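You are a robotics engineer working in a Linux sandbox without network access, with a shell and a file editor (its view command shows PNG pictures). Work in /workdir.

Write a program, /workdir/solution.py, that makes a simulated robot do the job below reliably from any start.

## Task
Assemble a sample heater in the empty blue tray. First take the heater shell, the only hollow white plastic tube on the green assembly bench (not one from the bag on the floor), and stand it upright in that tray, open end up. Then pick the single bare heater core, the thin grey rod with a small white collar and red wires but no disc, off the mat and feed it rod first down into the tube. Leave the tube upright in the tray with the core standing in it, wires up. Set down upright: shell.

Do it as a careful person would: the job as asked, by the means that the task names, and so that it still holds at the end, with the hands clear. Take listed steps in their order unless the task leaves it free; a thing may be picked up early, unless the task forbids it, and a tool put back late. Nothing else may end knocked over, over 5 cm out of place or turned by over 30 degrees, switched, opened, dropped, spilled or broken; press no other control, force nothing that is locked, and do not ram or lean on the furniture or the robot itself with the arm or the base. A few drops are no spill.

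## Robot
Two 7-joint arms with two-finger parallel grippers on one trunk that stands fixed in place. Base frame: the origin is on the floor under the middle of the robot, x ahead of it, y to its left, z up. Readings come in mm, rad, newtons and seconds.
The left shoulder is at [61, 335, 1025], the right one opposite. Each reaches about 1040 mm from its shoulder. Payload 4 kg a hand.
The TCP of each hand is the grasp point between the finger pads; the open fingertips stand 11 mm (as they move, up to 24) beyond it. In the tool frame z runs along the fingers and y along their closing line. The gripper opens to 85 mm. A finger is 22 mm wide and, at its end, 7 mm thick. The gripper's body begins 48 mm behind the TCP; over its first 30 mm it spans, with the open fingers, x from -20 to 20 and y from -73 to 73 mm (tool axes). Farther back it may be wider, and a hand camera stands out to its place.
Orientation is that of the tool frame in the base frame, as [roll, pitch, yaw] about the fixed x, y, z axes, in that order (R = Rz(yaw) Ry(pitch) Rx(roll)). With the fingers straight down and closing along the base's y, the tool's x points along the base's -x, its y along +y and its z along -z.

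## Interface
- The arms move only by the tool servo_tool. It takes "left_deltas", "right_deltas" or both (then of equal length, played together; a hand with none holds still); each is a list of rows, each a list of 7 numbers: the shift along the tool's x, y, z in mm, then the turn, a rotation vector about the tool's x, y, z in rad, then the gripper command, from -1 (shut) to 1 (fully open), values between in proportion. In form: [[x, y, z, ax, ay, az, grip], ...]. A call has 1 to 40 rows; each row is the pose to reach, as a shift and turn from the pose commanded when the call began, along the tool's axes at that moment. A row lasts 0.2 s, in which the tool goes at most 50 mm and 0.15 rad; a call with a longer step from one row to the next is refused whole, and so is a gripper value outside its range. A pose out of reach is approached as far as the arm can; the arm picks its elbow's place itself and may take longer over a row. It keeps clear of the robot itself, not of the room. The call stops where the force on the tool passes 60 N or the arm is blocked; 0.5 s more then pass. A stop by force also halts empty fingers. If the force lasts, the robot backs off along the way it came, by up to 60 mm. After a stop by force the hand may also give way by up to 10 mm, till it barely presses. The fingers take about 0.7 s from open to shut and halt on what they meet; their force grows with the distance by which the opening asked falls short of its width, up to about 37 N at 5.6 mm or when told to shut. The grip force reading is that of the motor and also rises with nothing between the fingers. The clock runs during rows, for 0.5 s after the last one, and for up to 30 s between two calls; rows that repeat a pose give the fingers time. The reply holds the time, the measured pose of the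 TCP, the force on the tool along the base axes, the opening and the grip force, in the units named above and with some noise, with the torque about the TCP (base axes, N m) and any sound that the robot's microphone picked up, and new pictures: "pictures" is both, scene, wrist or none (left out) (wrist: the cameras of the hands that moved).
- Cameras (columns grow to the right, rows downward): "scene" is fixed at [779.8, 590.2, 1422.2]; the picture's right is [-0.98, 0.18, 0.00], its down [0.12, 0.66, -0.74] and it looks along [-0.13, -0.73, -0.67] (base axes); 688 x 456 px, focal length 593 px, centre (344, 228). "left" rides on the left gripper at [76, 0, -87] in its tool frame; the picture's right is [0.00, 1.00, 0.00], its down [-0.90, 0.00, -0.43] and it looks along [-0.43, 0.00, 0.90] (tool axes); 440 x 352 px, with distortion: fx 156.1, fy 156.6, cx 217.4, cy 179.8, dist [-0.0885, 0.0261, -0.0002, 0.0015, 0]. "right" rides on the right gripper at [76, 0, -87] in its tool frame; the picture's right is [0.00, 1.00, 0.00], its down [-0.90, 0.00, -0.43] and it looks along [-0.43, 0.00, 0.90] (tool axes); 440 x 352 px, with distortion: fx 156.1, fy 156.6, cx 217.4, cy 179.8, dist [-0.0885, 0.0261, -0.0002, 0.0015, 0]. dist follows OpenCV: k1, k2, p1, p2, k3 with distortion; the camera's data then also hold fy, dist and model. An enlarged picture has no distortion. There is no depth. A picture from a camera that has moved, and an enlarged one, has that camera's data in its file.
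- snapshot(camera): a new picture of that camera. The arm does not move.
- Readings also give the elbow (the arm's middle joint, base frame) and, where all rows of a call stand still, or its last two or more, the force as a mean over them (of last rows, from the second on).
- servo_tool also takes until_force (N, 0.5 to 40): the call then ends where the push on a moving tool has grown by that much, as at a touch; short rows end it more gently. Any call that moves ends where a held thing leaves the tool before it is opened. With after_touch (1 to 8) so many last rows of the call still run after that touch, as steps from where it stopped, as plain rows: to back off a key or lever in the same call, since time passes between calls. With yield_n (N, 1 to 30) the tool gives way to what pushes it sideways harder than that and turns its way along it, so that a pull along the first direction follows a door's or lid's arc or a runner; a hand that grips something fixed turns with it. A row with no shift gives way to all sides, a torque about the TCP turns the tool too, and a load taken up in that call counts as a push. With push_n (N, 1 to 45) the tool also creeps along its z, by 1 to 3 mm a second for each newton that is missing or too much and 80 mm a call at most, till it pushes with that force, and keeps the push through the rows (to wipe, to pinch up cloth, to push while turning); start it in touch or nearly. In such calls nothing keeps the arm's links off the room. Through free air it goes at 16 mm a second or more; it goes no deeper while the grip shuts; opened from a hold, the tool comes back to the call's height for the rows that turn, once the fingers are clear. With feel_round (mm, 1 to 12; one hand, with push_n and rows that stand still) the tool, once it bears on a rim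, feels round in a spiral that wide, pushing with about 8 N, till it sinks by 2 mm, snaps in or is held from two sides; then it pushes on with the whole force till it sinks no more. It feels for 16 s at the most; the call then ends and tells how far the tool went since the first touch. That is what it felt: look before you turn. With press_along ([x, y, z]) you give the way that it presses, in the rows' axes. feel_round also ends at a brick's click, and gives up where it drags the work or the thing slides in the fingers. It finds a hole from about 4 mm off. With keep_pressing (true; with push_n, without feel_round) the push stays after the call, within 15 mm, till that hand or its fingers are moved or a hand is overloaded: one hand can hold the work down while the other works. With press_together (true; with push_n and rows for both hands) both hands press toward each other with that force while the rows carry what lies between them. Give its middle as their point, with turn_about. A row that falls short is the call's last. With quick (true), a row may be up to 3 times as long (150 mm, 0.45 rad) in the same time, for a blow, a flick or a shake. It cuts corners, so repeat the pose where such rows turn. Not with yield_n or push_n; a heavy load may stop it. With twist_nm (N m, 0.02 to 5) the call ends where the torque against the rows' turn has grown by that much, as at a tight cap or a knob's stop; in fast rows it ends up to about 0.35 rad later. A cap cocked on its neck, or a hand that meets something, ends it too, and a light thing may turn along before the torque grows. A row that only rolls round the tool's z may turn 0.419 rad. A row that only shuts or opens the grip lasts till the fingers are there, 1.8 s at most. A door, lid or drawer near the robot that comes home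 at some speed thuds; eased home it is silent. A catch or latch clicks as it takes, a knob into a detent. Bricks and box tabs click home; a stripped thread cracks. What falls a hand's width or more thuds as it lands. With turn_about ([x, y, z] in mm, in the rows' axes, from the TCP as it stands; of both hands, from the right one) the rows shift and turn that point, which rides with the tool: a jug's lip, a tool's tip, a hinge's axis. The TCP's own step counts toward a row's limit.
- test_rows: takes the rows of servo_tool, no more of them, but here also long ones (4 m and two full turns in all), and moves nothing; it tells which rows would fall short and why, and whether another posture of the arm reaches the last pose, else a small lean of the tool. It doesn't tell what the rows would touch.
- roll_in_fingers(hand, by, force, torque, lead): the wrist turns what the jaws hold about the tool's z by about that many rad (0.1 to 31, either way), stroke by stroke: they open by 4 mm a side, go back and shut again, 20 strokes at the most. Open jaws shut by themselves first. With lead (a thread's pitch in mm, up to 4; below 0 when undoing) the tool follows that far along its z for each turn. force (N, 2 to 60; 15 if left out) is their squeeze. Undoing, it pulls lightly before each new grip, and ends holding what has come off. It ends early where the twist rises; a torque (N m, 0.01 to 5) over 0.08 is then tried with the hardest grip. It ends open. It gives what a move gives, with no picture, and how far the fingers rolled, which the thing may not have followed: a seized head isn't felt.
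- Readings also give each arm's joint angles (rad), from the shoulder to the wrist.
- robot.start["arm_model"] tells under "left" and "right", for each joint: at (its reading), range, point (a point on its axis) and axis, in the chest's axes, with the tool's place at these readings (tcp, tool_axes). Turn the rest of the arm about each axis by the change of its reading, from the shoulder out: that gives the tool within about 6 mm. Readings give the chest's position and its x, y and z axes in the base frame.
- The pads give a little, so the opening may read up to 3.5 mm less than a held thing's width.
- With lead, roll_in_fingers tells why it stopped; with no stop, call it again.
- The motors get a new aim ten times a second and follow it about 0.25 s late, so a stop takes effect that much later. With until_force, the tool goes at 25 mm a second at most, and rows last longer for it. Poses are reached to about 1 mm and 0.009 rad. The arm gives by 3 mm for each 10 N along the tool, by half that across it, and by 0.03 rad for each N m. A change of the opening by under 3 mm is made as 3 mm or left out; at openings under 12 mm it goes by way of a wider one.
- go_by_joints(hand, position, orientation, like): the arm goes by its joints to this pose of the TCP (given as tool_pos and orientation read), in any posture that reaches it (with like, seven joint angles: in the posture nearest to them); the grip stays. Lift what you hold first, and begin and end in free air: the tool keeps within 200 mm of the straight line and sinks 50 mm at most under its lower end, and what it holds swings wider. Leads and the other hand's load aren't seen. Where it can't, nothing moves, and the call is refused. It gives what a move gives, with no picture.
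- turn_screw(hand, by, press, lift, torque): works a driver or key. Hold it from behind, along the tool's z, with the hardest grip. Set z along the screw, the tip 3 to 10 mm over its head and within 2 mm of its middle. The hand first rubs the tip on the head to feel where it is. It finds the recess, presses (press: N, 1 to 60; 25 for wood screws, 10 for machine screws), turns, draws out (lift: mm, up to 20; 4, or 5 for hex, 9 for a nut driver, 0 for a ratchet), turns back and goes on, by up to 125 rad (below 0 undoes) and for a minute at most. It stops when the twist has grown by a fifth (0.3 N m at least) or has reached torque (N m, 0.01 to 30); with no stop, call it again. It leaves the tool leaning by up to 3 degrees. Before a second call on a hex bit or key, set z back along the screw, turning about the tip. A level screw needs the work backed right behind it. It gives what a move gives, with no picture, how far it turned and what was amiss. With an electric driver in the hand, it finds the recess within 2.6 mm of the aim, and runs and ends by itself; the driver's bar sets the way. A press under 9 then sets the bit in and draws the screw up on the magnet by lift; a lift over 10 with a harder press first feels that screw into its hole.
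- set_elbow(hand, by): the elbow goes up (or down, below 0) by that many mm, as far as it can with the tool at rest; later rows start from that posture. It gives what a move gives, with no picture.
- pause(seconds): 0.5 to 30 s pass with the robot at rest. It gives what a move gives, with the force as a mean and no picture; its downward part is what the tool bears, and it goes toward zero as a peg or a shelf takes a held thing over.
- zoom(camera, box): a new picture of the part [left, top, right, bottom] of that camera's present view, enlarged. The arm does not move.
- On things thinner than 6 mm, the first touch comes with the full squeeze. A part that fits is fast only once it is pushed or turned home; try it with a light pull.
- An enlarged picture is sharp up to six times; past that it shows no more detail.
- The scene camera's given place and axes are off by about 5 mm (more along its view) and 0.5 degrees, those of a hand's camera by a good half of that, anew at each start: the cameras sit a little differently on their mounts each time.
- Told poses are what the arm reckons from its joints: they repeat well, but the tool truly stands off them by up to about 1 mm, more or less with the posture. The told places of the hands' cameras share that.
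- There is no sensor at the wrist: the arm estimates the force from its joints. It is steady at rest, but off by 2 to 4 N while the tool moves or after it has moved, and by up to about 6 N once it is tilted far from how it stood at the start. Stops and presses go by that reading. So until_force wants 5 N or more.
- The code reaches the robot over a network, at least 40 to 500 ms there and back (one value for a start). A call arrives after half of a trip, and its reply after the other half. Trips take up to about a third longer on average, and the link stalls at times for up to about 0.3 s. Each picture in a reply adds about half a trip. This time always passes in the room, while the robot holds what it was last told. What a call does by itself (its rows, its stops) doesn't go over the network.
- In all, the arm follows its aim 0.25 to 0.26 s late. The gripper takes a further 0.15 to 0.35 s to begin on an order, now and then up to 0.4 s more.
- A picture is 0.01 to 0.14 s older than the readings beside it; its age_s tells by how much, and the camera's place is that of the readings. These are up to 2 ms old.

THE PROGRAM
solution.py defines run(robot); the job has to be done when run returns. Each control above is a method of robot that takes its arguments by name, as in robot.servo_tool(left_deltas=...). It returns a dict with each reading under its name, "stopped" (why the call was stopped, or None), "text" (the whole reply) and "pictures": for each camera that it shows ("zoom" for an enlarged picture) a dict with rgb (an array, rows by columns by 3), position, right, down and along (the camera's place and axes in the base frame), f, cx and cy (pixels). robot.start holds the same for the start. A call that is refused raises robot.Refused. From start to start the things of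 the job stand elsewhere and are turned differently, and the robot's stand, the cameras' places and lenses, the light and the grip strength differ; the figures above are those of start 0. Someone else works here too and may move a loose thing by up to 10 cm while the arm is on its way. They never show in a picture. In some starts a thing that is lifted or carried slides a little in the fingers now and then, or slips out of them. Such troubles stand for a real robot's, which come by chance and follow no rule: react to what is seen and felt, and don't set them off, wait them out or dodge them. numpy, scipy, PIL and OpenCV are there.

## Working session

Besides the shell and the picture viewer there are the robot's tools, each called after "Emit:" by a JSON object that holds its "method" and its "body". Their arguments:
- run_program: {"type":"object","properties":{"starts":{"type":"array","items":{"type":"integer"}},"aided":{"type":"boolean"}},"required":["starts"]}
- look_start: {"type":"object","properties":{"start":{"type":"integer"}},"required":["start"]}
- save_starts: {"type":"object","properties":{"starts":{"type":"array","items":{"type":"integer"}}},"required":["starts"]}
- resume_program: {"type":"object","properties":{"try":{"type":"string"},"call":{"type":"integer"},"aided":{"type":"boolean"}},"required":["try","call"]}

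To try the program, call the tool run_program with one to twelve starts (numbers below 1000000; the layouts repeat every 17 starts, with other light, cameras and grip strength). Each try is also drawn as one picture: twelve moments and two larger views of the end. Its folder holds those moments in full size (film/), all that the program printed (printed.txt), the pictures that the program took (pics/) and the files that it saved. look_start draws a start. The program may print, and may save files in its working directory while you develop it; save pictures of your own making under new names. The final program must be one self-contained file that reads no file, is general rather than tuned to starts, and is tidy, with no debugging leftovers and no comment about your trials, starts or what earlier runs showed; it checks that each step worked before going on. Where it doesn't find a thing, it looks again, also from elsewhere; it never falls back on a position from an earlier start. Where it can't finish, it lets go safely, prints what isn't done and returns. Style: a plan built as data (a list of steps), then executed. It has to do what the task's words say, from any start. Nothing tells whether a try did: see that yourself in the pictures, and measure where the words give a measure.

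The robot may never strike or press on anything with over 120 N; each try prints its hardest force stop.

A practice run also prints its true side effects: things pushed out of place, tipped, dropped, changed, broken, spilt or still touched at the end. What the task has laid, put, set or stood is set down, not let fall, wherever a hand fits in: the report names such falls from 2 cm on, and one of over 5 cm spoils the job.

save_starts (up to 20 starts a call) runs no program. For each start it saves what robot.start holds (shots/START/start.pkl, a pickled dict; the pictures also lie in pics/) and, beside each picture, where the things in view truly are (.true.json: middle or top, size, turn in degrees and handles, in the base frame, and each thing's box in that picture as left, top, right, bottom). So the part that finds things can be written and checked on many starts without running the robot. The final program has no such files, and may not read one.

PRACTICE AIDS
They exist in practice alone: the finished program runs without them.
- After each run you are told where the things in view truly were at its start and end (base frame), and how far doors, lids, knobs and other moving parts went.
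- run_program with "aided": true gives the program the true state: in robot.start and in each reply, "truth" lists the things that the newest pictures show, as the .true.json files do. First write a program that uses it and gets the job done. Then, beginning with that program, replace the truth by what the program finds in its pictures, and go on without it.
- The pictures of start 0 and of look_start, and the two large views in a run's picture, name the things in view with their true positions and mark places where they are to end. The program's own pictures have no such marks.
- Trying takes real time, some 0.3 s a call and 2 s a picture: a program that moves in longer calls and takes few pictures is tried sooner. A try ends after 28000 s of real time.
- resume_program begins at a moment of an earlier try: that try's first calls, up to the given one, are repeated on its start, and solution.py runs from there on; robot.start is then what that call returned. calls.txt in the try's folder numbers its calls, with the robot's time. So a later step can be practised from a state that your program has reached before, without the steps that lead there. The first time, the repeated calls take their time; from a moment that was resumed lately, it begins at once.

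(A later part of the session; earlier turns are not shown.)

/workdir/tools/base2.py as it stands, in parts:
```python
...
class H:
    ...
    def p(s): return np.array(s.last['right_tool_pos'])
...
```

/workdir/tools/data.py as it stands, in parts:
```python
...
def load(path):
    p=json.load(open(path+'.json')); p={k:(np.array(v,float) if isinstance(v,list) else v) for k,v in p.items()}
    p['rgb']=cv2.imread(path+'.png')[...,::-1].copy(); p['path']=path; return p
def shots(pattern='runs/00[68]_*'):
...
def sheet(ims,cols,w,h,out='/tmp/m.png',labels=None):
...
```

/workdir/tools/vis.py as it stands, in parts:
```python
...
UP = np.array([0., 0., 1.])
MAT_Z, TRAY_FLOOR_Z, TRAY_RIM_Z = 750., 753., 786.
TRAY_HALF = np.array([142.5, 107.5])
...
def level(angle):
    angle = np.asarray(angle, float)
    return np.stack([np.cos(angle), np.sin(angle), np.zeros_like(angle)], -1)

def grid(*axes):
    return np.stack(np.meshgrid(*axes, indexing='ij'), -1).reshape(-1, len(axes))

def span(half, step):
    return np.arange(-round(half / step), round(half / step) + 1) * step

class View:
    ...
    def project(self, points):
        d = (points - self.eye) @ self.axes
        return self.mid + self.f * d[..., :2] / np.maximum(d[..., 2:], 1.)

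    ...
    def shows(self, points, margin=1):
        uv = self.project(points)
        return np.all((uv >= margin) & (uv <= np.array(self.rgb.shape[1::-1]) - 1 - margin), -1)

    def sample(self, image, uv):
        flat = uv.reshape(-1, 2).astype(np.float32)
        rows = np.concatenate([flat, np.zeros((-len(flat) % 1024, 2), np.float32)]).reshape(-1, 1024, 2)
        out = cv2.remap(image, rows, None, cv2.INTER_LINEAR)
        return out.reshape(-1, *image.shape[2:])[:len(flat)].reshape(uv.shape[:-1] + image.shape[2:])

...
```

```bash
cd /workdir; ls; ls tools runs | head -100; cat tools/base2.py
```

```text
pics
runs
shots
solution.py
start0
tools
runs:
002_start6
003_start6
004_start6
005_start0
005_start1
005_start2
005_start3
006_start1
006_start10
006_start11
006_start12
006_start13
006_start14
006_start4
006_start5
006_start6
006_start7
006_start8
006_start9
008_start10
008_start100
008_start101
008_start102
008_start103
008_start104
008_start105
008_start106
008_start107
008_start11

tools:
base.py
base2.py
data.py
meas.py
mont.py
probe_job.py
t1.py
t2.py
t3.py
vis.py
import numpy as np, json
from scipy.spatial.transform import Rotation as Rot
UP=np.array([0,0,1.]); SH=np.array([58,-335,1025.])
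def unit(v):
    v=np.asarray(v,float); return v/np.linalg.norm(v)
def ori(az,lean):
    h=np.array([np.cos(az),np.sin(az),0.])
    z=h*np.sin(lean)-UP*np.cos(lean); x=h*np.cos(lean)+UP*np.sin(lean)
    return np.column_stack([x,np.cross(z,x),z])
def project(pic,P):
    d=np.asarray(P,float)-pic['position']
    x=d@pic['right']/(d@pic['along']); y=d@pic['down']/(d@pic['along'])
    if 'dist' in pic:
        k1,k2,p1,p2,k3=pic['dist']; r=x*x+y*y; k=1+k1*r+k2*r*r+k3*r**3
        x,y=x*k+2*p1*x*y+p2*(r+2*x*x), y*k+p1*(r+2*y*y)+2*p2*x*y
    return np.stack([pic['cx']+pic['f']*x,pic['cy']+pic.get('fy',pic['f'])*y],-1)
LOG=[]
def log(*a):
    with open('log.txt','a') as f: print(*a,file=f)
class H:
    def __init__(s,robot):
        s.r=robot; s.last=robot.start; s.grip=1; s.az=np.pi; s.lean=0; s.scene=robot.start['pictures']['scene']
        s.cam=robot.start['pictures']['right']; s.cam_p=s.R.T@(s.cam['position']-s.p); s.cam_ax={k:s.R.T@s.cam[k] for k in ('right','down','along')}
        s.T={}; s.shots=[]
    @property
    def p(s): return np.array(s.last['right_tool_pos'])
    @property
    def R(s): return Rot.from_euler('xyz',s.last['right_orientation']).as_matrix()
    def show(s,tag=''):
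        l=s.last; k='right'
        odd=[x for x in l['text'].split('\n') if not x.startswith(('left_','right_','clock','chest','right joints'))]
        log(tag,'t',l['clock'],'p',l[k+'_tool_pos'],'F',l[k+'_force'],'w',l[k+'_gripper_width'],'gf',l[k+'_gripper_force'],'q',l[k+'_joint angles'],'stop',l['stopped'],odd)
    def move(s,p,az=None,lean=None,width=None,step=30,tag='',tries=3,**kw):
        if width is not None: s.grip=width/42.5-1
        az=s.az if az is None else az; lean=s.lean if lean is None else lean; p=np.asarray(p,float)
        for k in range(tries):
            p0,R0=s.p,s.R
            a0=np.arctan2(R0[1,1],R0[0,1])+np.pi/2; a0+=2*np.pi*np.round((s.az-a0)/2/np.pi); l0=np.arctan2(R0[2,0],-R0[2,2])
            w0=p0-310*R0[:,2]; w1=p-310*ori(az,lean)[:,2]
            n=int(max(1,np.ceil((np.linalg.norm(p-p0)+100*np.hypot(az-a0,lean-l0))/step),np.ceil(np.hypot(az-a0,lean-l0)/.12)))
            rows=[]
            for i in range(1,n+1):
                u=i/n; R=ori(a0+(az-a0)*u,l0+(lean-l0)*u); q=p0+(p-p0)*u
                w=q-310*R[:,2]-SH; lim=max(700,np.linalg.norm(w0-SH),np.linalg.norm(w1-SH))
                if np.linalg.norm(w)>lim: q[:2]-=w[:2]*(1-np.sqrt(lim**2-w[2]**2)/np.linalg.norm(w[:2]))
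                rows.append([float(v) for v in (*(R0.T@(q-p0)),*Rot.from_matrix(R0.T@R).as_rotvec(),s.grip)])
            s.last=s.r.servo_tool(right_deltas=rows[:40],**kw); s.az,s.lean=az,lean; s.show(tag)
            if s.last['stopped'] or np.linalg.norm(s.p-p)<3: break
        return s.last
    def joints(s,hand,p,az,lean,like):
        s.last=s.r.go_by_joints(hand=hand,position=[float(v) for v in p],orientation=Rot.from_matrix(ori(az,lean)).as_euler('xyz').tolist(),like=like)
        if hand=='right': s.az,s.lean=az,lean
        s.show('joints '+hand); log('  left',s.last['left_tool_pos'],s.last['left_joint angles'])
    def jaw(s,width,tag='jaw',**kw):
        s.grip=width/42.5-1
        s.last=s.r.servo_tool(right_deltas=[[0,0,0,0,0,0,s.grip]],**kw); s.show(tag); return s.last
    def zoom(s,cam,P,k,tag):
        pic=s.scene if cam=='scene' else dict(s.cam,position=s.p+s.R@s.cam_p,**{a:s.R@b for a,b in s.cam_ax.items()})
        if cam=='left': pic=s.r.snapshot(camera='left')['pictures']['left']
        u,v=project(pic,P); h,w=pic['rgb'].shape[:2]; a,b=w/k/2,h/k/2
        u=min(max(u,a),w-a); v=min(max(v,b),h-b)
        r=s.r.zoom(camera=cam,box=[float(u-a),float(v-b),float(u+a),float(v+b)]); s.note(r,tag,cam); return s.T
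    def see(s,tag):
        r=s.r.snapshot(camera='scene'); s.note(r,tag,'scene'); return s.T
    def note(s,r,tag,cam):
        now={}
        for k,n in (('shell','plastic shell'),('core','wired heater core'),('tray','spare tray')):
            for t in r['truth']:
                if t['name']==n and t['centre'][0]<1130: now[k]=s.T[k]=t
        log('   SEE',tag,cam,{k:(v['centre'],v['yaw'],v['tilt']) for k,v in now.items()})
        pic=list(r['pictures'].values())[0]
        s.shots.append(dict(tag=tag,cam=cam,truth=now,p=s.p.tolist(),R=s.R.tolist(),w=s.last['right_gripper_width'],cx=pic['cx'],cy=pic['cy'],f=pic['f']))
        json.dump(s.shots,open('shots.json','w'))
```

```bash
cd /workdir; cat tools/probe_job.py; cat tools/vis.py; cat tools/data.py; cat tools/t3.py
```

```text
def C(h,k): return np.array(h.T[k]['centre'])
def head(p): return np.arctan2(*(p-SH)[1::-1])
def run(robot):
    try: job(robot)
    except StopIteration as e: print('EVENT end',e)
def held(h,tag,lo):
    if h.last['stopped'] or h.last['right_gripper_width']<lo:
        print('EVENT',tag,h.last['stopped'],h.last['right_gripper_width'],h.p); h.r.pause(seconds=2); h.see('lost'); 
        h.zoom('right',h.p,1.5,'lost'); print({k:(v['centre'],v['yaw'],v['tilt']) for k,v in h.T.items()}); raise StopIteration(tag)
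def job(robot):
    h=H(robot); h.see('start'); s=C(h,'shell')
    h.zoom('scene',s,6,'shell0'); h.zoom('scene',C(h,'core'),6,'core0')
    lean=np.radians(52)
    h.joints('left',[480,420,980],np.radians(-40),np.radians(30),[-.4,.3,-.3,1.9,.6,.6,-1.])
    h.joints('right',[620,-260,940],np.radians(10),np.radians(40),[0,.4,-.3,1.9,.2,.2,.2])
    h.see('ready'); h.zoom('right',np.array([800,-100,750.]),1.3,'ready')
    if np.linalg.norm(C(h,'shell')-s)>3: print('EVENT shell moved early',s,C(h,'shell'))
    for i in range(4):
        az=head(s); R=ori(az,lean); g=s+[0,0,12]-10*R[:,2]
        h.move(g-60*R[:,2]+[0,0,20],az,lean,50,tag='pre')
        h.zoom('right',s,2,'pre'); s2=C(h,'shell')
        if np.linalg.norm(s2-s)<3: break
        print('EVENT shell moved',s,s2,h.T['shell']['yaw']); s=s2
    h.move(g,tag='at',step=20); h.zoom('right',s,3,'at')
    if np.linalg.norm(C(h,'shell')-s)>3: print('EVENT shell moved late',s,C(h,'shell'))
    h.jaw(18)
    h.move(g+[0,0,55],tag='lift',step=20); held(h,'lift',19); h.zoom('right',s+[0,0,55],3,'lifted')
    rel=h.R.T@(C(h,'shell')-h.p)
    t=C(h,'tray'); az=head(t); R=ori(az,lean)
    g=np.array([t[0],t[1],790.])-10*R[:,2]
    h.move(g+[0,0,52],az,tag='carry'); held(h,'carry',19); h.zoom('right',np.array([t[0],t[1],830]),3,'carried'); h.see('carried')
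    rel2=h.R.T@(C(h,'shell')-h.p); print('shell in hand',rel.round(1),rel2.round(1),h.T['shell']['tilt'])
    if np.linalg.norm(C(h,'tray')-t)>3: print('EVENT tray moved',t,C(h,'tray'))
    t=C(h,'tray'); g=np.array([t[0],t[1],790.])-10*R[:,2]
    h.move(g+[0,0,52],tag='carry2'); held(h,'carry2',19)
    h.move(g+[0,0,12],tag='lower',step=20); held(h,'lower',19)
    h.move(g+[0,0,-10],tag='touch',step=2,until_force=6,tries=1); h.zoom('right',t,3,'touch')
    h.jaw(50)
    h.move(h.p-60*R[:,2]+[0,0,20],tag='back',step=20); h.zoom('right',C(h,'shell'),3,'stood'); h.zoom('scene',C(h,'shell'),6,'stood')
    a=np.radians(55); R=ori(np.pi/2,a); corner=R@np.array([-11,0,24.3])
    c=C(h,'core'); s=C(h,'shell')
    for i in range(4):
        g=np.array([c[0],c[1]-8,750.5])-corner
        h.move(g+[0,0,75],np.pi/2,a,26,tag='over')
        h.zoom('right',c,2,'over'); h.see('over'); c2=C(h,'core')
        if np.linalg.norm(c2-c)<3: break
        print('EVENT core moved',c,c2,h.T['core']['yaw']); c=c2
    h.move(g+[0,0,20],tag='hover'); h.zoom('right',c,3,'hover')
    if np.linalg.norm(C(h,'core')-c)>3: print('EVENT core moved late',c,C(h,'core'))
    h.move(g+[0,0,4],tag='low',step=20); h.move(g,tag='at'); h.jaw(0)
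    h.move(g+[0,0,110],tag='lift',step=25); held(h,'core lift',3); h.zoom('right',h.p+corner,3,'core lifted')
    rel=h.R.T@(C(h,'core')-h.p)
    az=head(s)-.15+np.pi; R=ori(az,a-np.pi/2)
    grip=np.array([-11,0,24.3])+3.2*np.array([np.sin(a),0,-np.cos(a)])
    top=s+[0,0,25]
    h.move(top+[0,0,45+25]-R@grip,az,a-np.pi/2,tag='carry'); held(h,'core carry',3); h.see('carried')
    if np.linalg.norm(C(h,'shell')-s)>3: print('EVENT shell moved in tray',s,C(h,'shell'))
    s=C(h,'shell'); top=s+[0,0,25]
    h.move(top+[0,0,45+10]-R@grip,tag='above'); held(h,'above',3); h.zoom('right',top+[0,0,20],2.5,'above'); h.zoom('scene',top+[0,0,20],6,'above')
    la=az-np.pi-np.pi/2; h.joints('left',top+[0,0,60]-170*np.array([np.cos(la),np.sin(la),0]),la,np.radians(55),[-.4,.6,-.3,1.9,.6,.6,-1.]); h.zoom('left',top+[0,0,15],2.5,'above')
    print('core in hand',rel.round(1),(h.R.T@(C(h,'core')-h.p)).round(1),h.T['core']['tilt'])
    h.move(top+[0,0,12]-R@grip,tag='in',step=8); held(h,'in',3); h.zoom('left',top,2.5,'in')
    h.jaw(20); h.jaw(50)
    h.move(h.p-60*R[:,2]+[0,0,20],tag='back',step=15); h.zoom('right',top,3,'end'); h.zoom('left',top,3,'end'); h.zoom('scene',top,6,'end')
import itertools
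import cv2
import numpy as np
UP = np.array([0., 0., 1.])
MAT_Z, TRAY_FLOOR_Z, TRAY_RIM_Z = 750., 753., 786.
TRAY_HALF = np.array([142.5, 107.5])
SHELL_R, SHELL_H = 10.25, 50.
COLLAR_R, ROD_L, WIRE_L = 3.6, 45., 29.

def unit(v):
    return v / np.linalg.norm(v, axis=-1, keepdims=True)

def level(angle):
    angle = np.asarray(angle, float)
    return np.stack([np.cos(angle), np.sin(angle), np.zeros_like(angle)], -1)

def grid(*axes):
    return np.stack(np.meshgrid(*axes, indexing='ij'), -1).reshape(-1, len(axes))

def span(half, step):
    return np.arange(-round(half / step), round(half / step) + 1) * step

class View:
    def __init__(self, pic, shift=0.):
        self.rgb = pic['rgb'].astype(np.float32)
        self.eye = np.asarray(pic['position'], float) + shift
        self.axes = np.column_stack([pic['right'], pic['down'], pic['along']])
        self.f, self.mid = pic['f'], np.array([pic['cx'], pic['cy']]) - .5
        self.cache = {}

    def project(self, points):
        d = (points - self.eye) @ self.axes
        return self.mid + self.f * d[..., :2] / np.maximum(d[..., 2:], 1.)

    def scale(self, point):
        return self.f / max((point - self.eye) @ self.axes[:, 2], 1.)

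    def shows(self, points, margin=1):
        uv = self.project(points)
        return np.all((uv >= margin) & (uv <= np.array(self.rgb.shape[1::-1]) - 1 - margin), -1)

    def sample(self, image, uv):
        flat = uv.reshape(-1, 2).astype(np.float32)
        rows = np.concatenate([flat, np.zeros((-len(flat) % 1024, 2), np.float32)]).reshape(-1, 1024, 2)
        out = cv2.remap(image, rows, None, cv2.INTER_LINEAR)
        return out.reshape(-1, *image.shape[2:])[:len(flat)].reshape(uv.shape[:-1] + image.shape[2:])

    def colours(self, points, blur=.5):
        if ('rgb', blur) not in self.cache:
            self.cache['rgb', blur] = cv2.GaussianBlur(self.rgb, (0, 0), blur)
        return self.sample(self.cache['rgb', blur], self.project(points))

    def edges(self, blur, floor):
        if (blur, floor) not in self.cache:
            soft = cv2.GaussianBlur(self.rgb, (0, 0), blur)
            gain = np.hypot(blur, 1.) * 2.5 / 8
            gx, gy = cv2.Sobel(soft, -1, 1, 0) * gain, cv2.Sobel(soft, -1, 0, 1) * gain
            xx, yy, xy = (gx * gx).sum(-1), (gy * gy).sum(-1), (gx * gy).sum(-1)
            self.cache[blur, floor] = np.dstack([yy - xx, -2 * xy]) / (xx + yy + floor ** 2)[..., None]
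        return self.cache[blur, floor]

    def edge_match(self, points, tangents, blur, floor):
        uv = self.project(points)
        t = self.project(points + .1 * tangents) - uv
        t /= np.linalg.norm(t, axis=-1, keepdims=True) + 1e-9
        e = self.sample(self.edges(blur, floor), uv)
        return e[..., 0] * (t[..., 0] ** 2 - t[..., 1] ** 2) + e[..., 1] * 2 * t[..., 0] * t[..., 1]

def shell_outline(view, centres, axes):
    sight = view.eye - centres
    axes = axes * np.where((sight * axes).sum(-1, keepdims=True) < 0, -1, 1)
    across = sight - axes * (sight * axes).sum(-1, keepdims=True)
    front = unit(across + 1e-6)
    side = np.cross(axes, front)
    turn = np.arange(16) * np.pi / 8
    far = np.linspace(-1.2, 1.2, 7)
    run = np.linspace(-21, 21, 8)
    angle = np.concatenate([turn, far, np.full(8, np.pi / 2 - .05), np.full(8, .05 - np.pi / 2)])
    height = np.concatenate([np.full(16, SHELL_H / 2), np.full(7, -SHELL_H / 2), run, run])
    radius = np.concatenate([np.where(np.cos(turn) > .1, SHELL_R - .8, SHELL_R), np.full(23, SHELL_R)])
    c, s = np.cos(angle)[:, None], np.sin(angle)[:, None]
    front, side, axes = front[:, None], side[:, None], axes[:, None]
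    points = centres[:, None] + radius[:, None] * (c * front + s * side) + height[:, None] * axes
    tangents = np.where(np.arange(39)[:, None] < 23, c * side - s * front, axes)
    return points, tangents

def shell_match(view, centres, axes, blur, floor):
    out = []
    for i in range(0, len(centres), 8000):
        m = view.edge_match(*shell_outline(view, centres[i:i + 8000], axes[i:i + 8000]), blur, floor)
        parts = np.stack([m[:, a:b].mean(1) for a, b in ((0, 16), (16, 23), (23, 31), (31, 39))])
        out.append(.7 * m.mean(1) + .3 * parts.min(0))
    return np.concatenate(out)

def find_upright(view, centre, half):
    px = view.scale(centre)
    c = centre + grid(span(half, 1.5), span(half, 1.5), [0.])
    c = c[view.shows(c)]
    ax = np.tile(UP, (len(c), 1))
    s = shell_match(view, c, ax, max(.7, .8 * px), 25.)
    best = c[s.argmax()]
    far = np.linalg.norm(c - best, axis=1) > 30
    second = s[far].max() if far.any() else 0
    c = best + grid(span(2.5, .25), span(2.5, .25), [0.])
    f = shell_match(view, c, np.tile(UP, (len(c), 1)), max(.6, .35 * px), 70.)
    return c[f.argmax()], s.max(), second

def pad_outline(width, top=19., inset=1.5):
    run, cross = np.linspace(top - 33, top - 2, 8), np.linspace(.8, 4.2, 4)
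    rows = [(y, z, 0, 1) for y in (0., 5.) for z in run] + [(y, z, 1, 0) for z in (top - 35, top) for y in cross]
    points = [(11., side * (width / 2 + inset + y), z) for side in (-1, 1) for y, z, _, _ in rows]
    return np.array(points), np.array([(0., a, b) for _, _, a, b in rows] * 2)

def find_mount_error(view, position, frame, width, **kw):
    points, tangents = pad_outline(width, **kw)
    points, tangents = position + points @ frame.T, tangents @ frame.T
    px = view.scale(position)
    sight = unit(position - view.eye)
    axes = np.stack([frame[:, 1], np.cross(sight, frame[:, 1]), sight])
    best = np.zeros(3)
    for half, step, blur in ((9., .6, .5), (1.2, .12, .25)):
        shifts = best + grid(span(half, step), span(half, step), span(2.5 * half if step < .5 else half, 2.5 * step)) @ axes
        score = view.edge_match(points - shifts[:, None], tangents, blur * px, 30. if step > .5 else 60.).mean(1)
        best = shifts[score.argmax()]
    return best, score.max()
import json,glob,os,numpy as np,cv2,pickle
def load(path):
    p=json.load(open(path+'.json')); p={k:(np.array(v,float) if isinstance(v,list) else v) for k,v in p.items()}
    p['rgb']=cv2.imread(path+'.png')[...,::-1].copy(); p['path']=path; return p
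def shots(pattern='runs/00[68]_*'):
    out=[]
    for r in sorted(glob.glob(pattern)):
        if not os.path.exists(r+'/shots.json'): continue
        files=[f[:-5] for f in sorted(glob.glob(r+'/pics/*.json')) if not os.path.basename(f).startswith('000') and not f.endswith('left.json') and not f.endswith('true.json')]
        S=json.load(open(r+'/shots.json'))
        assert len(files)==len(S),(r,len(files),len(S))
        for f,s in zip(files,S): s['file']=f; s['run']=r; out.append(s)
    return out
def sheet(ims,cols,w,h,out='/tmp/m.png',labels=None):
    rows=(len(ims)+cols-1)//cols; M=np.zeros((rows*h,cols*w,3),np.uint8)
    for i,im in enumerate(ims):
        s=min(w/im.shape[1],h/im.shape[0]); im=cv2.resize(im,(int(im.shape[1]*s),int(im.shape[0]*s)),interpolation=cv2.INTER_AREA)
        if im.ndim==2: im=np.dstack([im]*3)
        im=np.ascontiguousarray(im)
        if labels: cv2.putText(im,str(labels[i]),(2,11),0,.4,(255,255,0))
        M[(i//cols)*h:(i//cols)*h+im.shape[0],(i%cols)*w:(i%cols)*w+im.shape[1]]=im
    cv2.imwrite(out,M[...,::-1])
import sys,time; sys.path.insert(0,'/workdir/tools')
from data import *; from vis import *
np.set_printoptions(precision=1,suppress=True,linewidth=200)
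S=[s for s in shots() if s['cam']=='right' and s['run'][-11:] not in ('006_start10','006_start11','/006_start1','006_start13')]
res={}
for r in sorted({s['run'] for s in S}):
    line=r[-8:]; cal={}
    for tag in ('pre','at','stood','hover'):
        s=[s for s in S if s['run']==r and s['tag']==tag][0]; R=np.array(s['R'])
        e,sc=find_mount_error(View(load(s['file'])),np.array(s['p']),R,s['w'],top=19. if s['w']>40 else 22.)
        cal[tag]=R.T@e; line+=f' {tag} {R.T@e} {sc:.2f}'; res.setdefault('cal '+tag,[]).append(R.T@e)
    print(line)
    for tag in ('ready','pre','at','stood','above','end'):
        for s in [s for s in S if s['run']==r and s['tag']==tag and 'shell' in s['truth']][:1]:
            R=np.array(s['R']); c=np.array(s['truth']['shell']['centre']); v=View(load(s['file']),R@cal['pre'])
            if not v.shows(c,10): continue
            p,sc,_=find_upright(v,c,20); e=p-c; h=unit(np.cross(R[:,1],UP)); res.setdefault(tag,[]).append([e@h,e@R[:,1]])
for k,v in res.items(): v=np.array(v); print(k,len(v),v.mean(0),v.std(0),abs(v-v.mean(0)).max(0))
```

View /workdir/runs/008_start104/film.png

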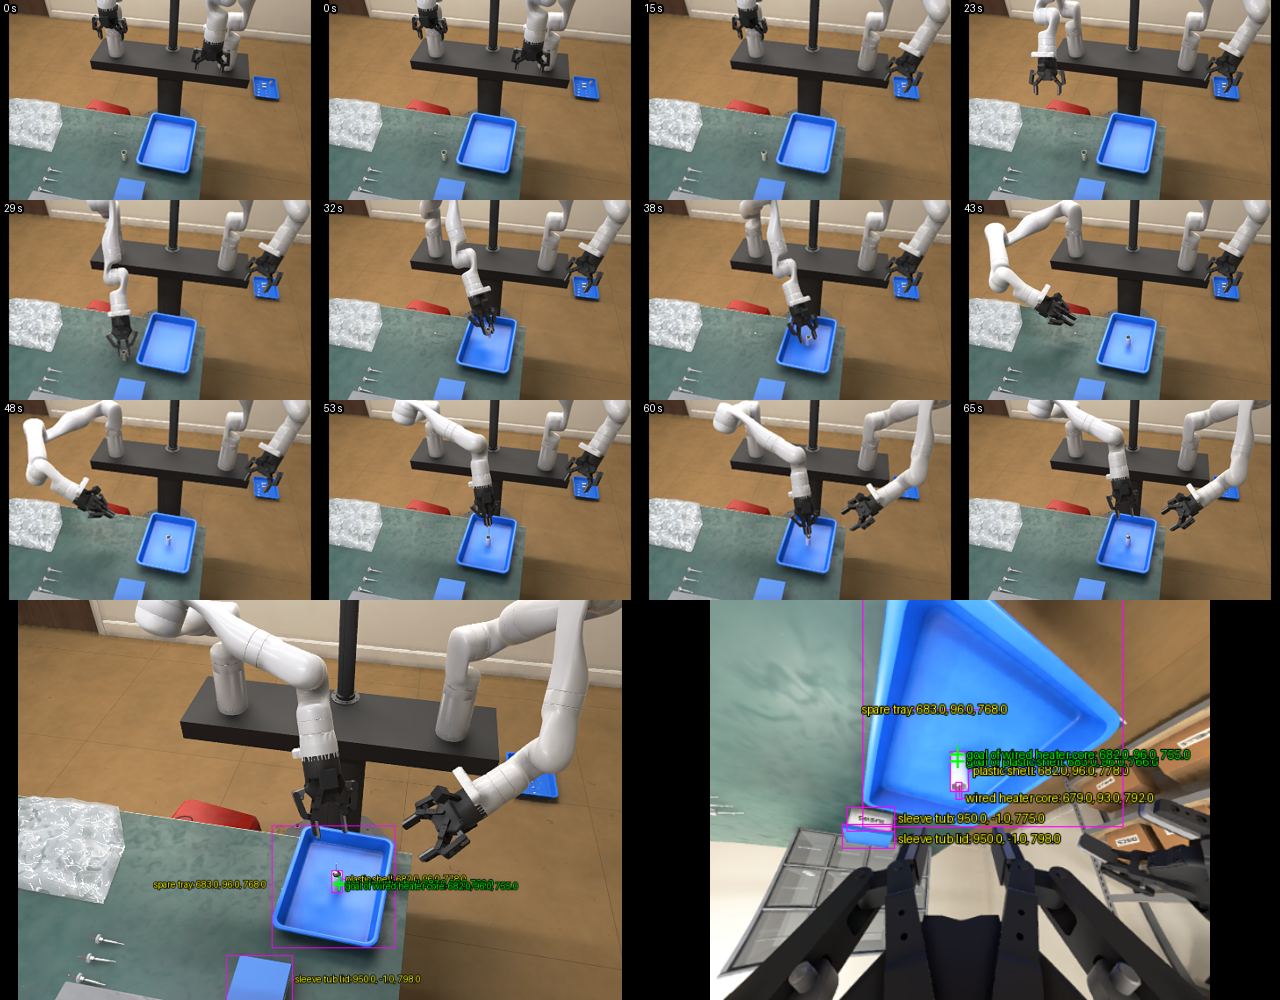

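```bash
cd /workdir; cat > /tmp/a.py <<'E'
import sys; sys.path.insert(0,'tools')
from data import *
S=shots('runs/008_start104')
print([(s['tag'],s['cam']) for s in S])
sheet([load(s['file'])['rgb'] for s in S],5,352,282,labels=[s['tag']+' '+s['cam'] for s in S])
E
python3 /tmp/a.py; cat runs/008_start104/calls.txt | cut -c1-150 | head -70
```

```text
[('start', 'scene'), ('shell0', 'scene'), ('core0', 'scene'), ('ready', 'scene'), ('ready', 'right'), ('pre', 'right'), ('at', 'right'), ('lifted', 'right'), ('carried', 'right'), ('carried', 'scene'), ('touch', 'right'), ('stood', 'right'), ('stood', 'scene'), ('over', 'right'), ('over', 'scene'), ('hover', 'right'), ('core lifted', 'right'), ('carried', 'scene'), ('above', 'right'), ('above', 'scene'), ('above', 'left'), ('in', 'left'), ('end', 'right'), ('end', 'left'), ('end', 'scene')]
1 0.1 s snapshot
2 0.2 s zoom
3 0.3 s zoom
4 14.8 s go_by_joints
5 22.5 s go_by_joints
6 22.6 s snapshot
7 22.6 s zoom
8 25.4 s servo_tool
9 25.5 s zoom
10 26.9 s servo_tool
11 26.9 s zoom
12 28.5 s servo_tool
13 29.7 s servo_tool
14 29.8 s zoom
15 31.9 s servo_tool
16 32.0 s zoom
17 32.1 s snapshot
18 32.9 s servo_tool
19 33.9 s servo_tool
20 36.7 s servo_tool
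21 36.7 s zoom
22 38.1 s servo_tool
23 39.5 s servo_tool
24 39.6 s zoom
25 39.7 s zoom
26 42.5 s servo_tool
27 42.6 s zoom
28 42.7 s snapshot
29 43.7 s servo_tool
30 43.7 s zoom
31 44.5 s servo_tool
32 45.3 s servo_tool
33 46.6 s servo_tool
34 48.3 s servo_tool
35 48.4 s zoom
36 53.4 s servo_tool
37 53.4 s snapshot
38 54.2 s servo_tool
39 54.3 s zoom
40 54.4 s zoom
41 57.7 s go_by_joints
42 57.8 s snapshot
43 57.9 s zoom
44 59.7 s servo_tool
45 59.8 s snapshot
46 59.9 s zoom
47 61.0 s servo_tool
48 62.4 s servo_tool
49 64.2 s servo_tool
50 64.2 s zoom
51 64.3 s snapshot
52 64.4 s zoom
53 64.5 s zoom
```

View /tmp/m.png

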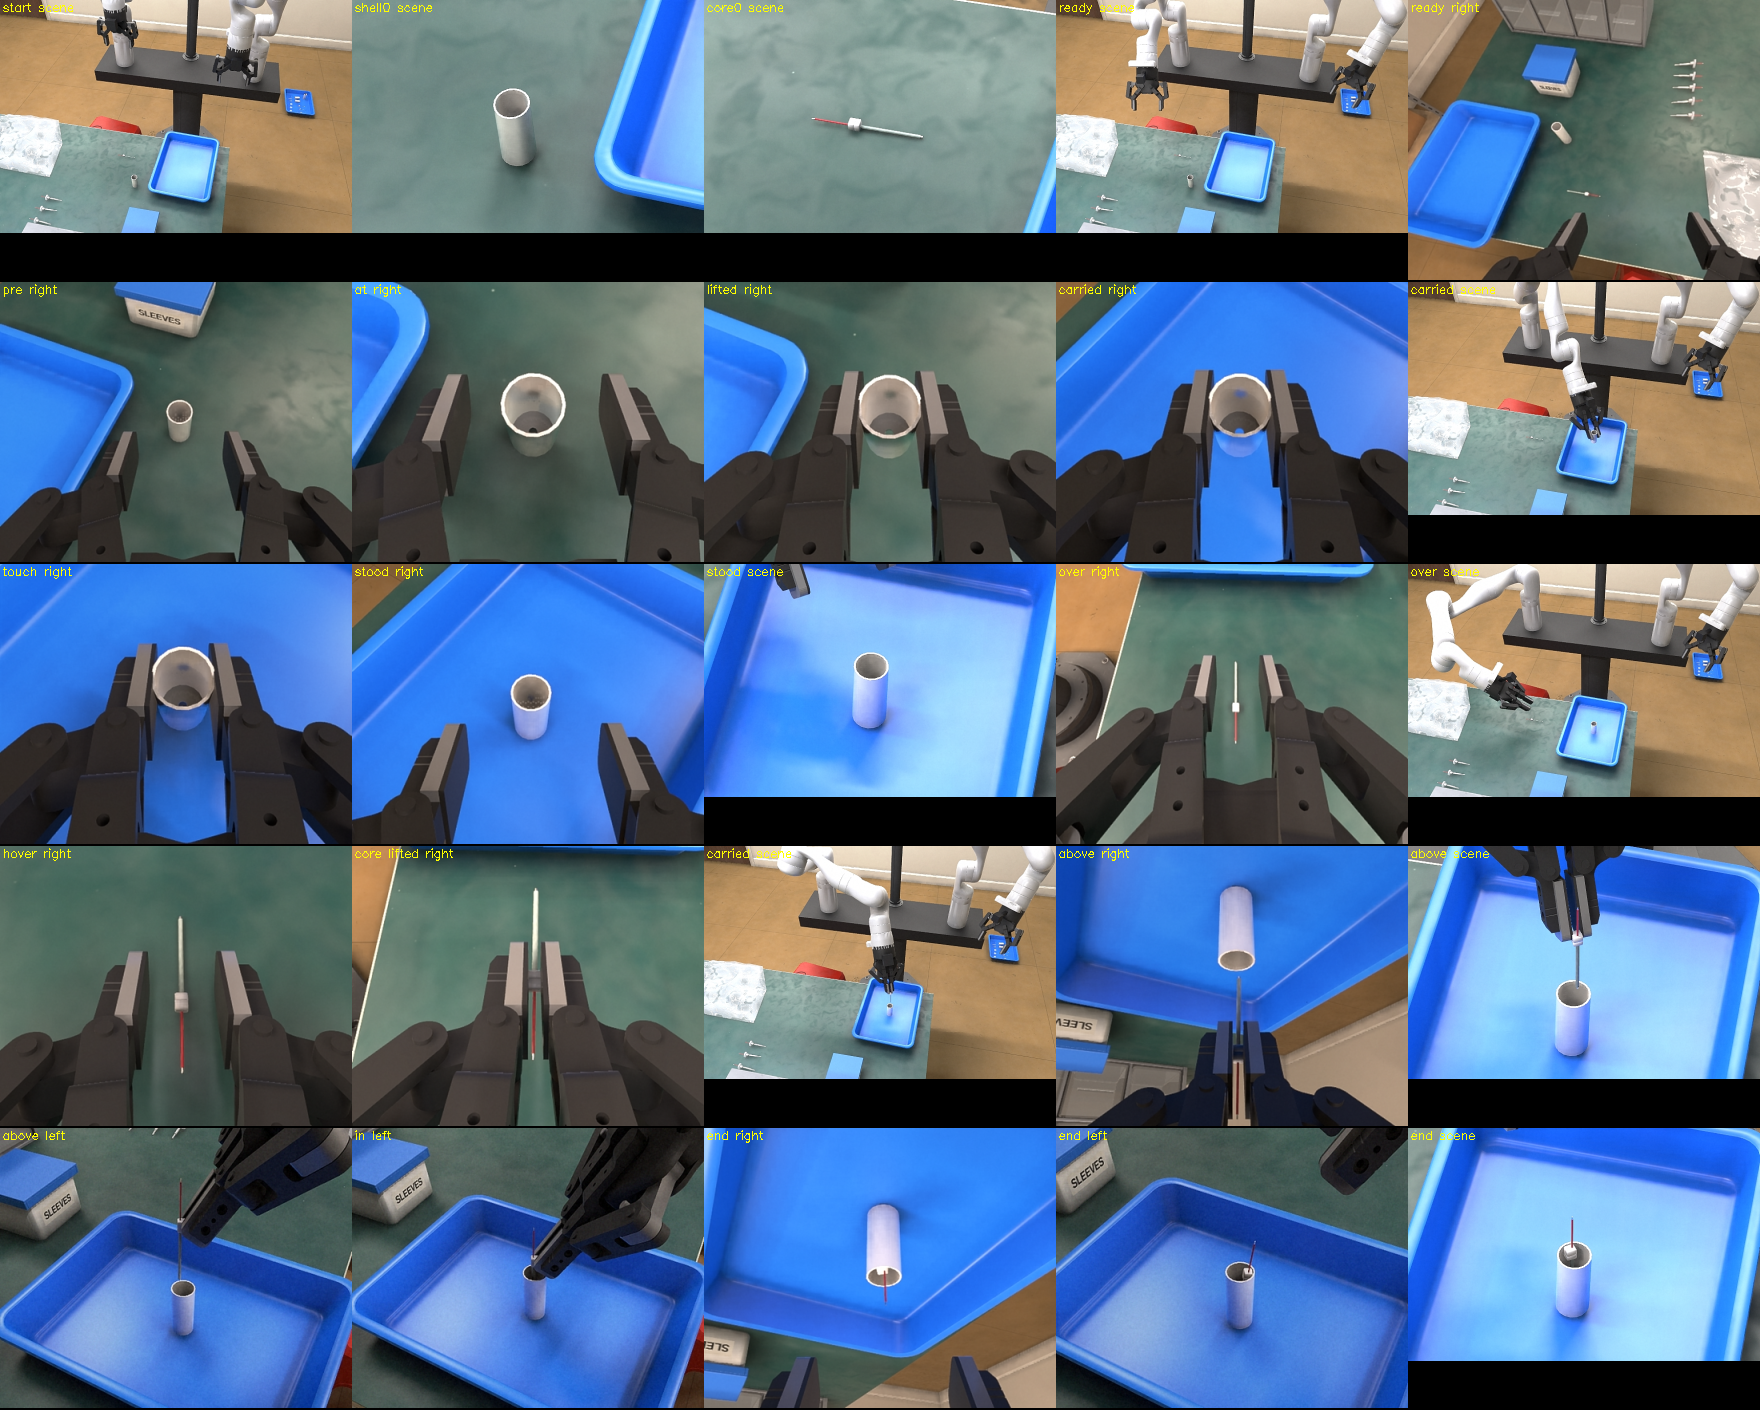

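```bash
cd /workdir; cat >> tools/vis.py <<'E'

def blueness(rgb):
    return np.clip((rgb[..., 2] - rgb[..., 1]) / (rgb[..., 2] + 40) * 12 - .7, 0, 1)

def tray_outline(inset, count=14):
    a, b = TRAY_HALF - inset
    t = np.linspace(-.85, .85, count)
    return np.concatenate([grid(t * a, [-b, b], [0.]), grid([-a, a], t * b, [0.])])

def turned(points, yaws):
    return points[:, :1] * level(yaws)[..., None, :] + points[:, 1:2] * level(yaws + np.pi / 2)[..., None, :] + points[:, 2:] * UP

def tray_match(view, poses, margin):
    centres = np.column_stack([poses[:, :2], np.full(len(poses), TRAY_RIM_Z)])[:, None]
    blue = blueness(cv2.GaussianBlur(view.rgb, (0, 0), .7))
    inner, outer, floor = (centres + turned(p, poses[:, 2]) for p in (tray_outline(margin), tray_outline(-margin), tray_outline(60)))
    at = lambda p: view.sample(blue, view.project(p))
    return ((at(inner) - at(outer)) * (view.shows(outer) & view.shows(inner))).mean(1) * (.75 + .25 * at(floor).mean(1))

def find_tray(view, centre, half):
    poses = np.append(centre[:2], 0) + grid(span(half, 14), span(half, 14), np.arange(0, np.pi, .13))
    score = tray_match(view, poses, 16)
    best = poses[score.argmax()]
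    far = np.linalg.norm(poses[:, :2] - best[:2], axis=1) > 120
    poses = best + grid(span(18, 2), span(18, 2), span(.16, .02))
    fine = tray_match(view, poses, 4) + tray_match(view, poses, 9)
    return poses[fine.argmax()], score.max(), score[far].max()
E
cat > tools/t4.py <<'E'
import sys,time; sys.path.insert(0,'/workdir/tools')
from data import *; from vis import *
np.set_printoptions(precision=1,suppress=True,linewidth=200)
S=[s for s in shots() if s['run'][-11:] not in ('006_start10','006_start11','/006_start1','006_start13')]
for tag,cam in (('ready','scene'),('ready','right'),('carried','scene')):
  print(tag,cam)
  for s in [s for s in S if s['tag']==tag and s['cam']==cam and 'tray' in s['truth']][::1 if tag=='ready' else 4]:
    t=time.time(); p,sc,s2=find_tray(View(load(s['file'])),np.array([780,0,0.]),320); T=s['truth']['tray']
    print(s['run'][-8:],p[:2]-T['centre'][:2],round((np.degrees(p[2])-T['yaw']+90)%180-90),T['size'],'%.2f %.2f t%.1f'%(sc,s2,time.time()-t))
E
python3 tools/t4.py
```

```text
ready scene
_start10 [ 4. -8.] 90 [215.0, 285.0, 36.0] 0.70 0.23 t2.4
start100 [-10. -11.] 89 [215.0, 285.0, 36.0] 0.77 0.24 t2.6
start101 [ 0. -4.] 90 [215.0, 285.0, 36.0] 0.70 0.23 t2.2
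start102 [ 0. -2.] 90 [215.0, 285.0, 36.0] 0.71 0.25 t2.1
start103 [-5. 13.] 90 [215.0, 285.0, 36.0] 1.00 0.27 t1.9
start104 [21.  0.] 88 [215.0, 285.0, 36.0] 0.83 0.26 t2.1
start105 [14.  7.] -88 [215.0, 285.0, 36.0] 0.84 0.28 t1.7
start106 [-3. -6.] 90 [215.0, 285.0, 36.0] 1.00 0.29 t2.1
start107 [-1.  3.] 90 [215.0, 285.0, 36.0] 1.00 0.25 t2.1
_start11 [-5.  5.] -90 [215.0, 285.0, 36.0] 0.87 0.25 t1.6
ready right
_start10 [ 0. -8.] 89 [215.0, 285.0, 36.0] 0.87 0.24 t1.8
start100 [  2. -17.] -90 [215.0, 285.0, 36.0] 0.67 0.28 t1.7
start101 [  2. -18.] 89 [215.0, 285.0, 36.0] 0.72 0.26 t1.7
start102 [ -2. -22.] -90 [215.0, 285.0, 36.0] 0.82 0.29 t1.9
start103 [  3. -31.] 90 [215.0, 285.0, 36.0] 0.61 0.23 t1.9
start104 [ -7. -24.] -89 [215.0, 285.0, 36.0] 0.80 0.33 t1.8
start105 [ -4. -13.] -90 [215.0, 285.0, 36.0] 0.80 0.23 t2.1
start106 [-3. -8.] -89 [215.0, 285.0, 36.0] 0.77 0.25 t1.8
start107 [  3. -15.] -88 [215.0, 285.0, 36.0] 0.79 0.22 t1.6
_start11 [-5. -7.] -89 [215.0, 285.0, 36.0] 0.77 0.25 t1.4
carried scene
_start12 [  8. -12.] -89 [215.0, 285.0, 36.0] 0.84 0.30 t1.3
6_start4 [13. 16.] -90 [215.0, 285.0, 36.0] 0.78 0.26 t1.6
6_start6 [ 8. -2.] -90 [215.0, 285.0, 36.0] 0.85 0.28 t1.5
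6_start8 [15.  0.] 89 [215.0, 285.0, 36.0] 0.79 0.24 t1.7
_start10 [ 4. -6.] 90 [215.0, 285.0, 36.0] 0.54 0.18 t1.3
start101 [ 2. -4.] -89 [215.0, 285.0, 36.0] 0.60 0.21 t1.5
start103 [-1. 11.] 89 [215.0, 285.0, 36.0] 0.82 0.27 t1.4
start105 [14.  5.] -88 [215.0, 285.0, 36.0] 0.79 0.27 t1.4
start107 [1. 3.] 90 [215.0, 285.0, 36.0] 0.81 0.28 t1.5
```

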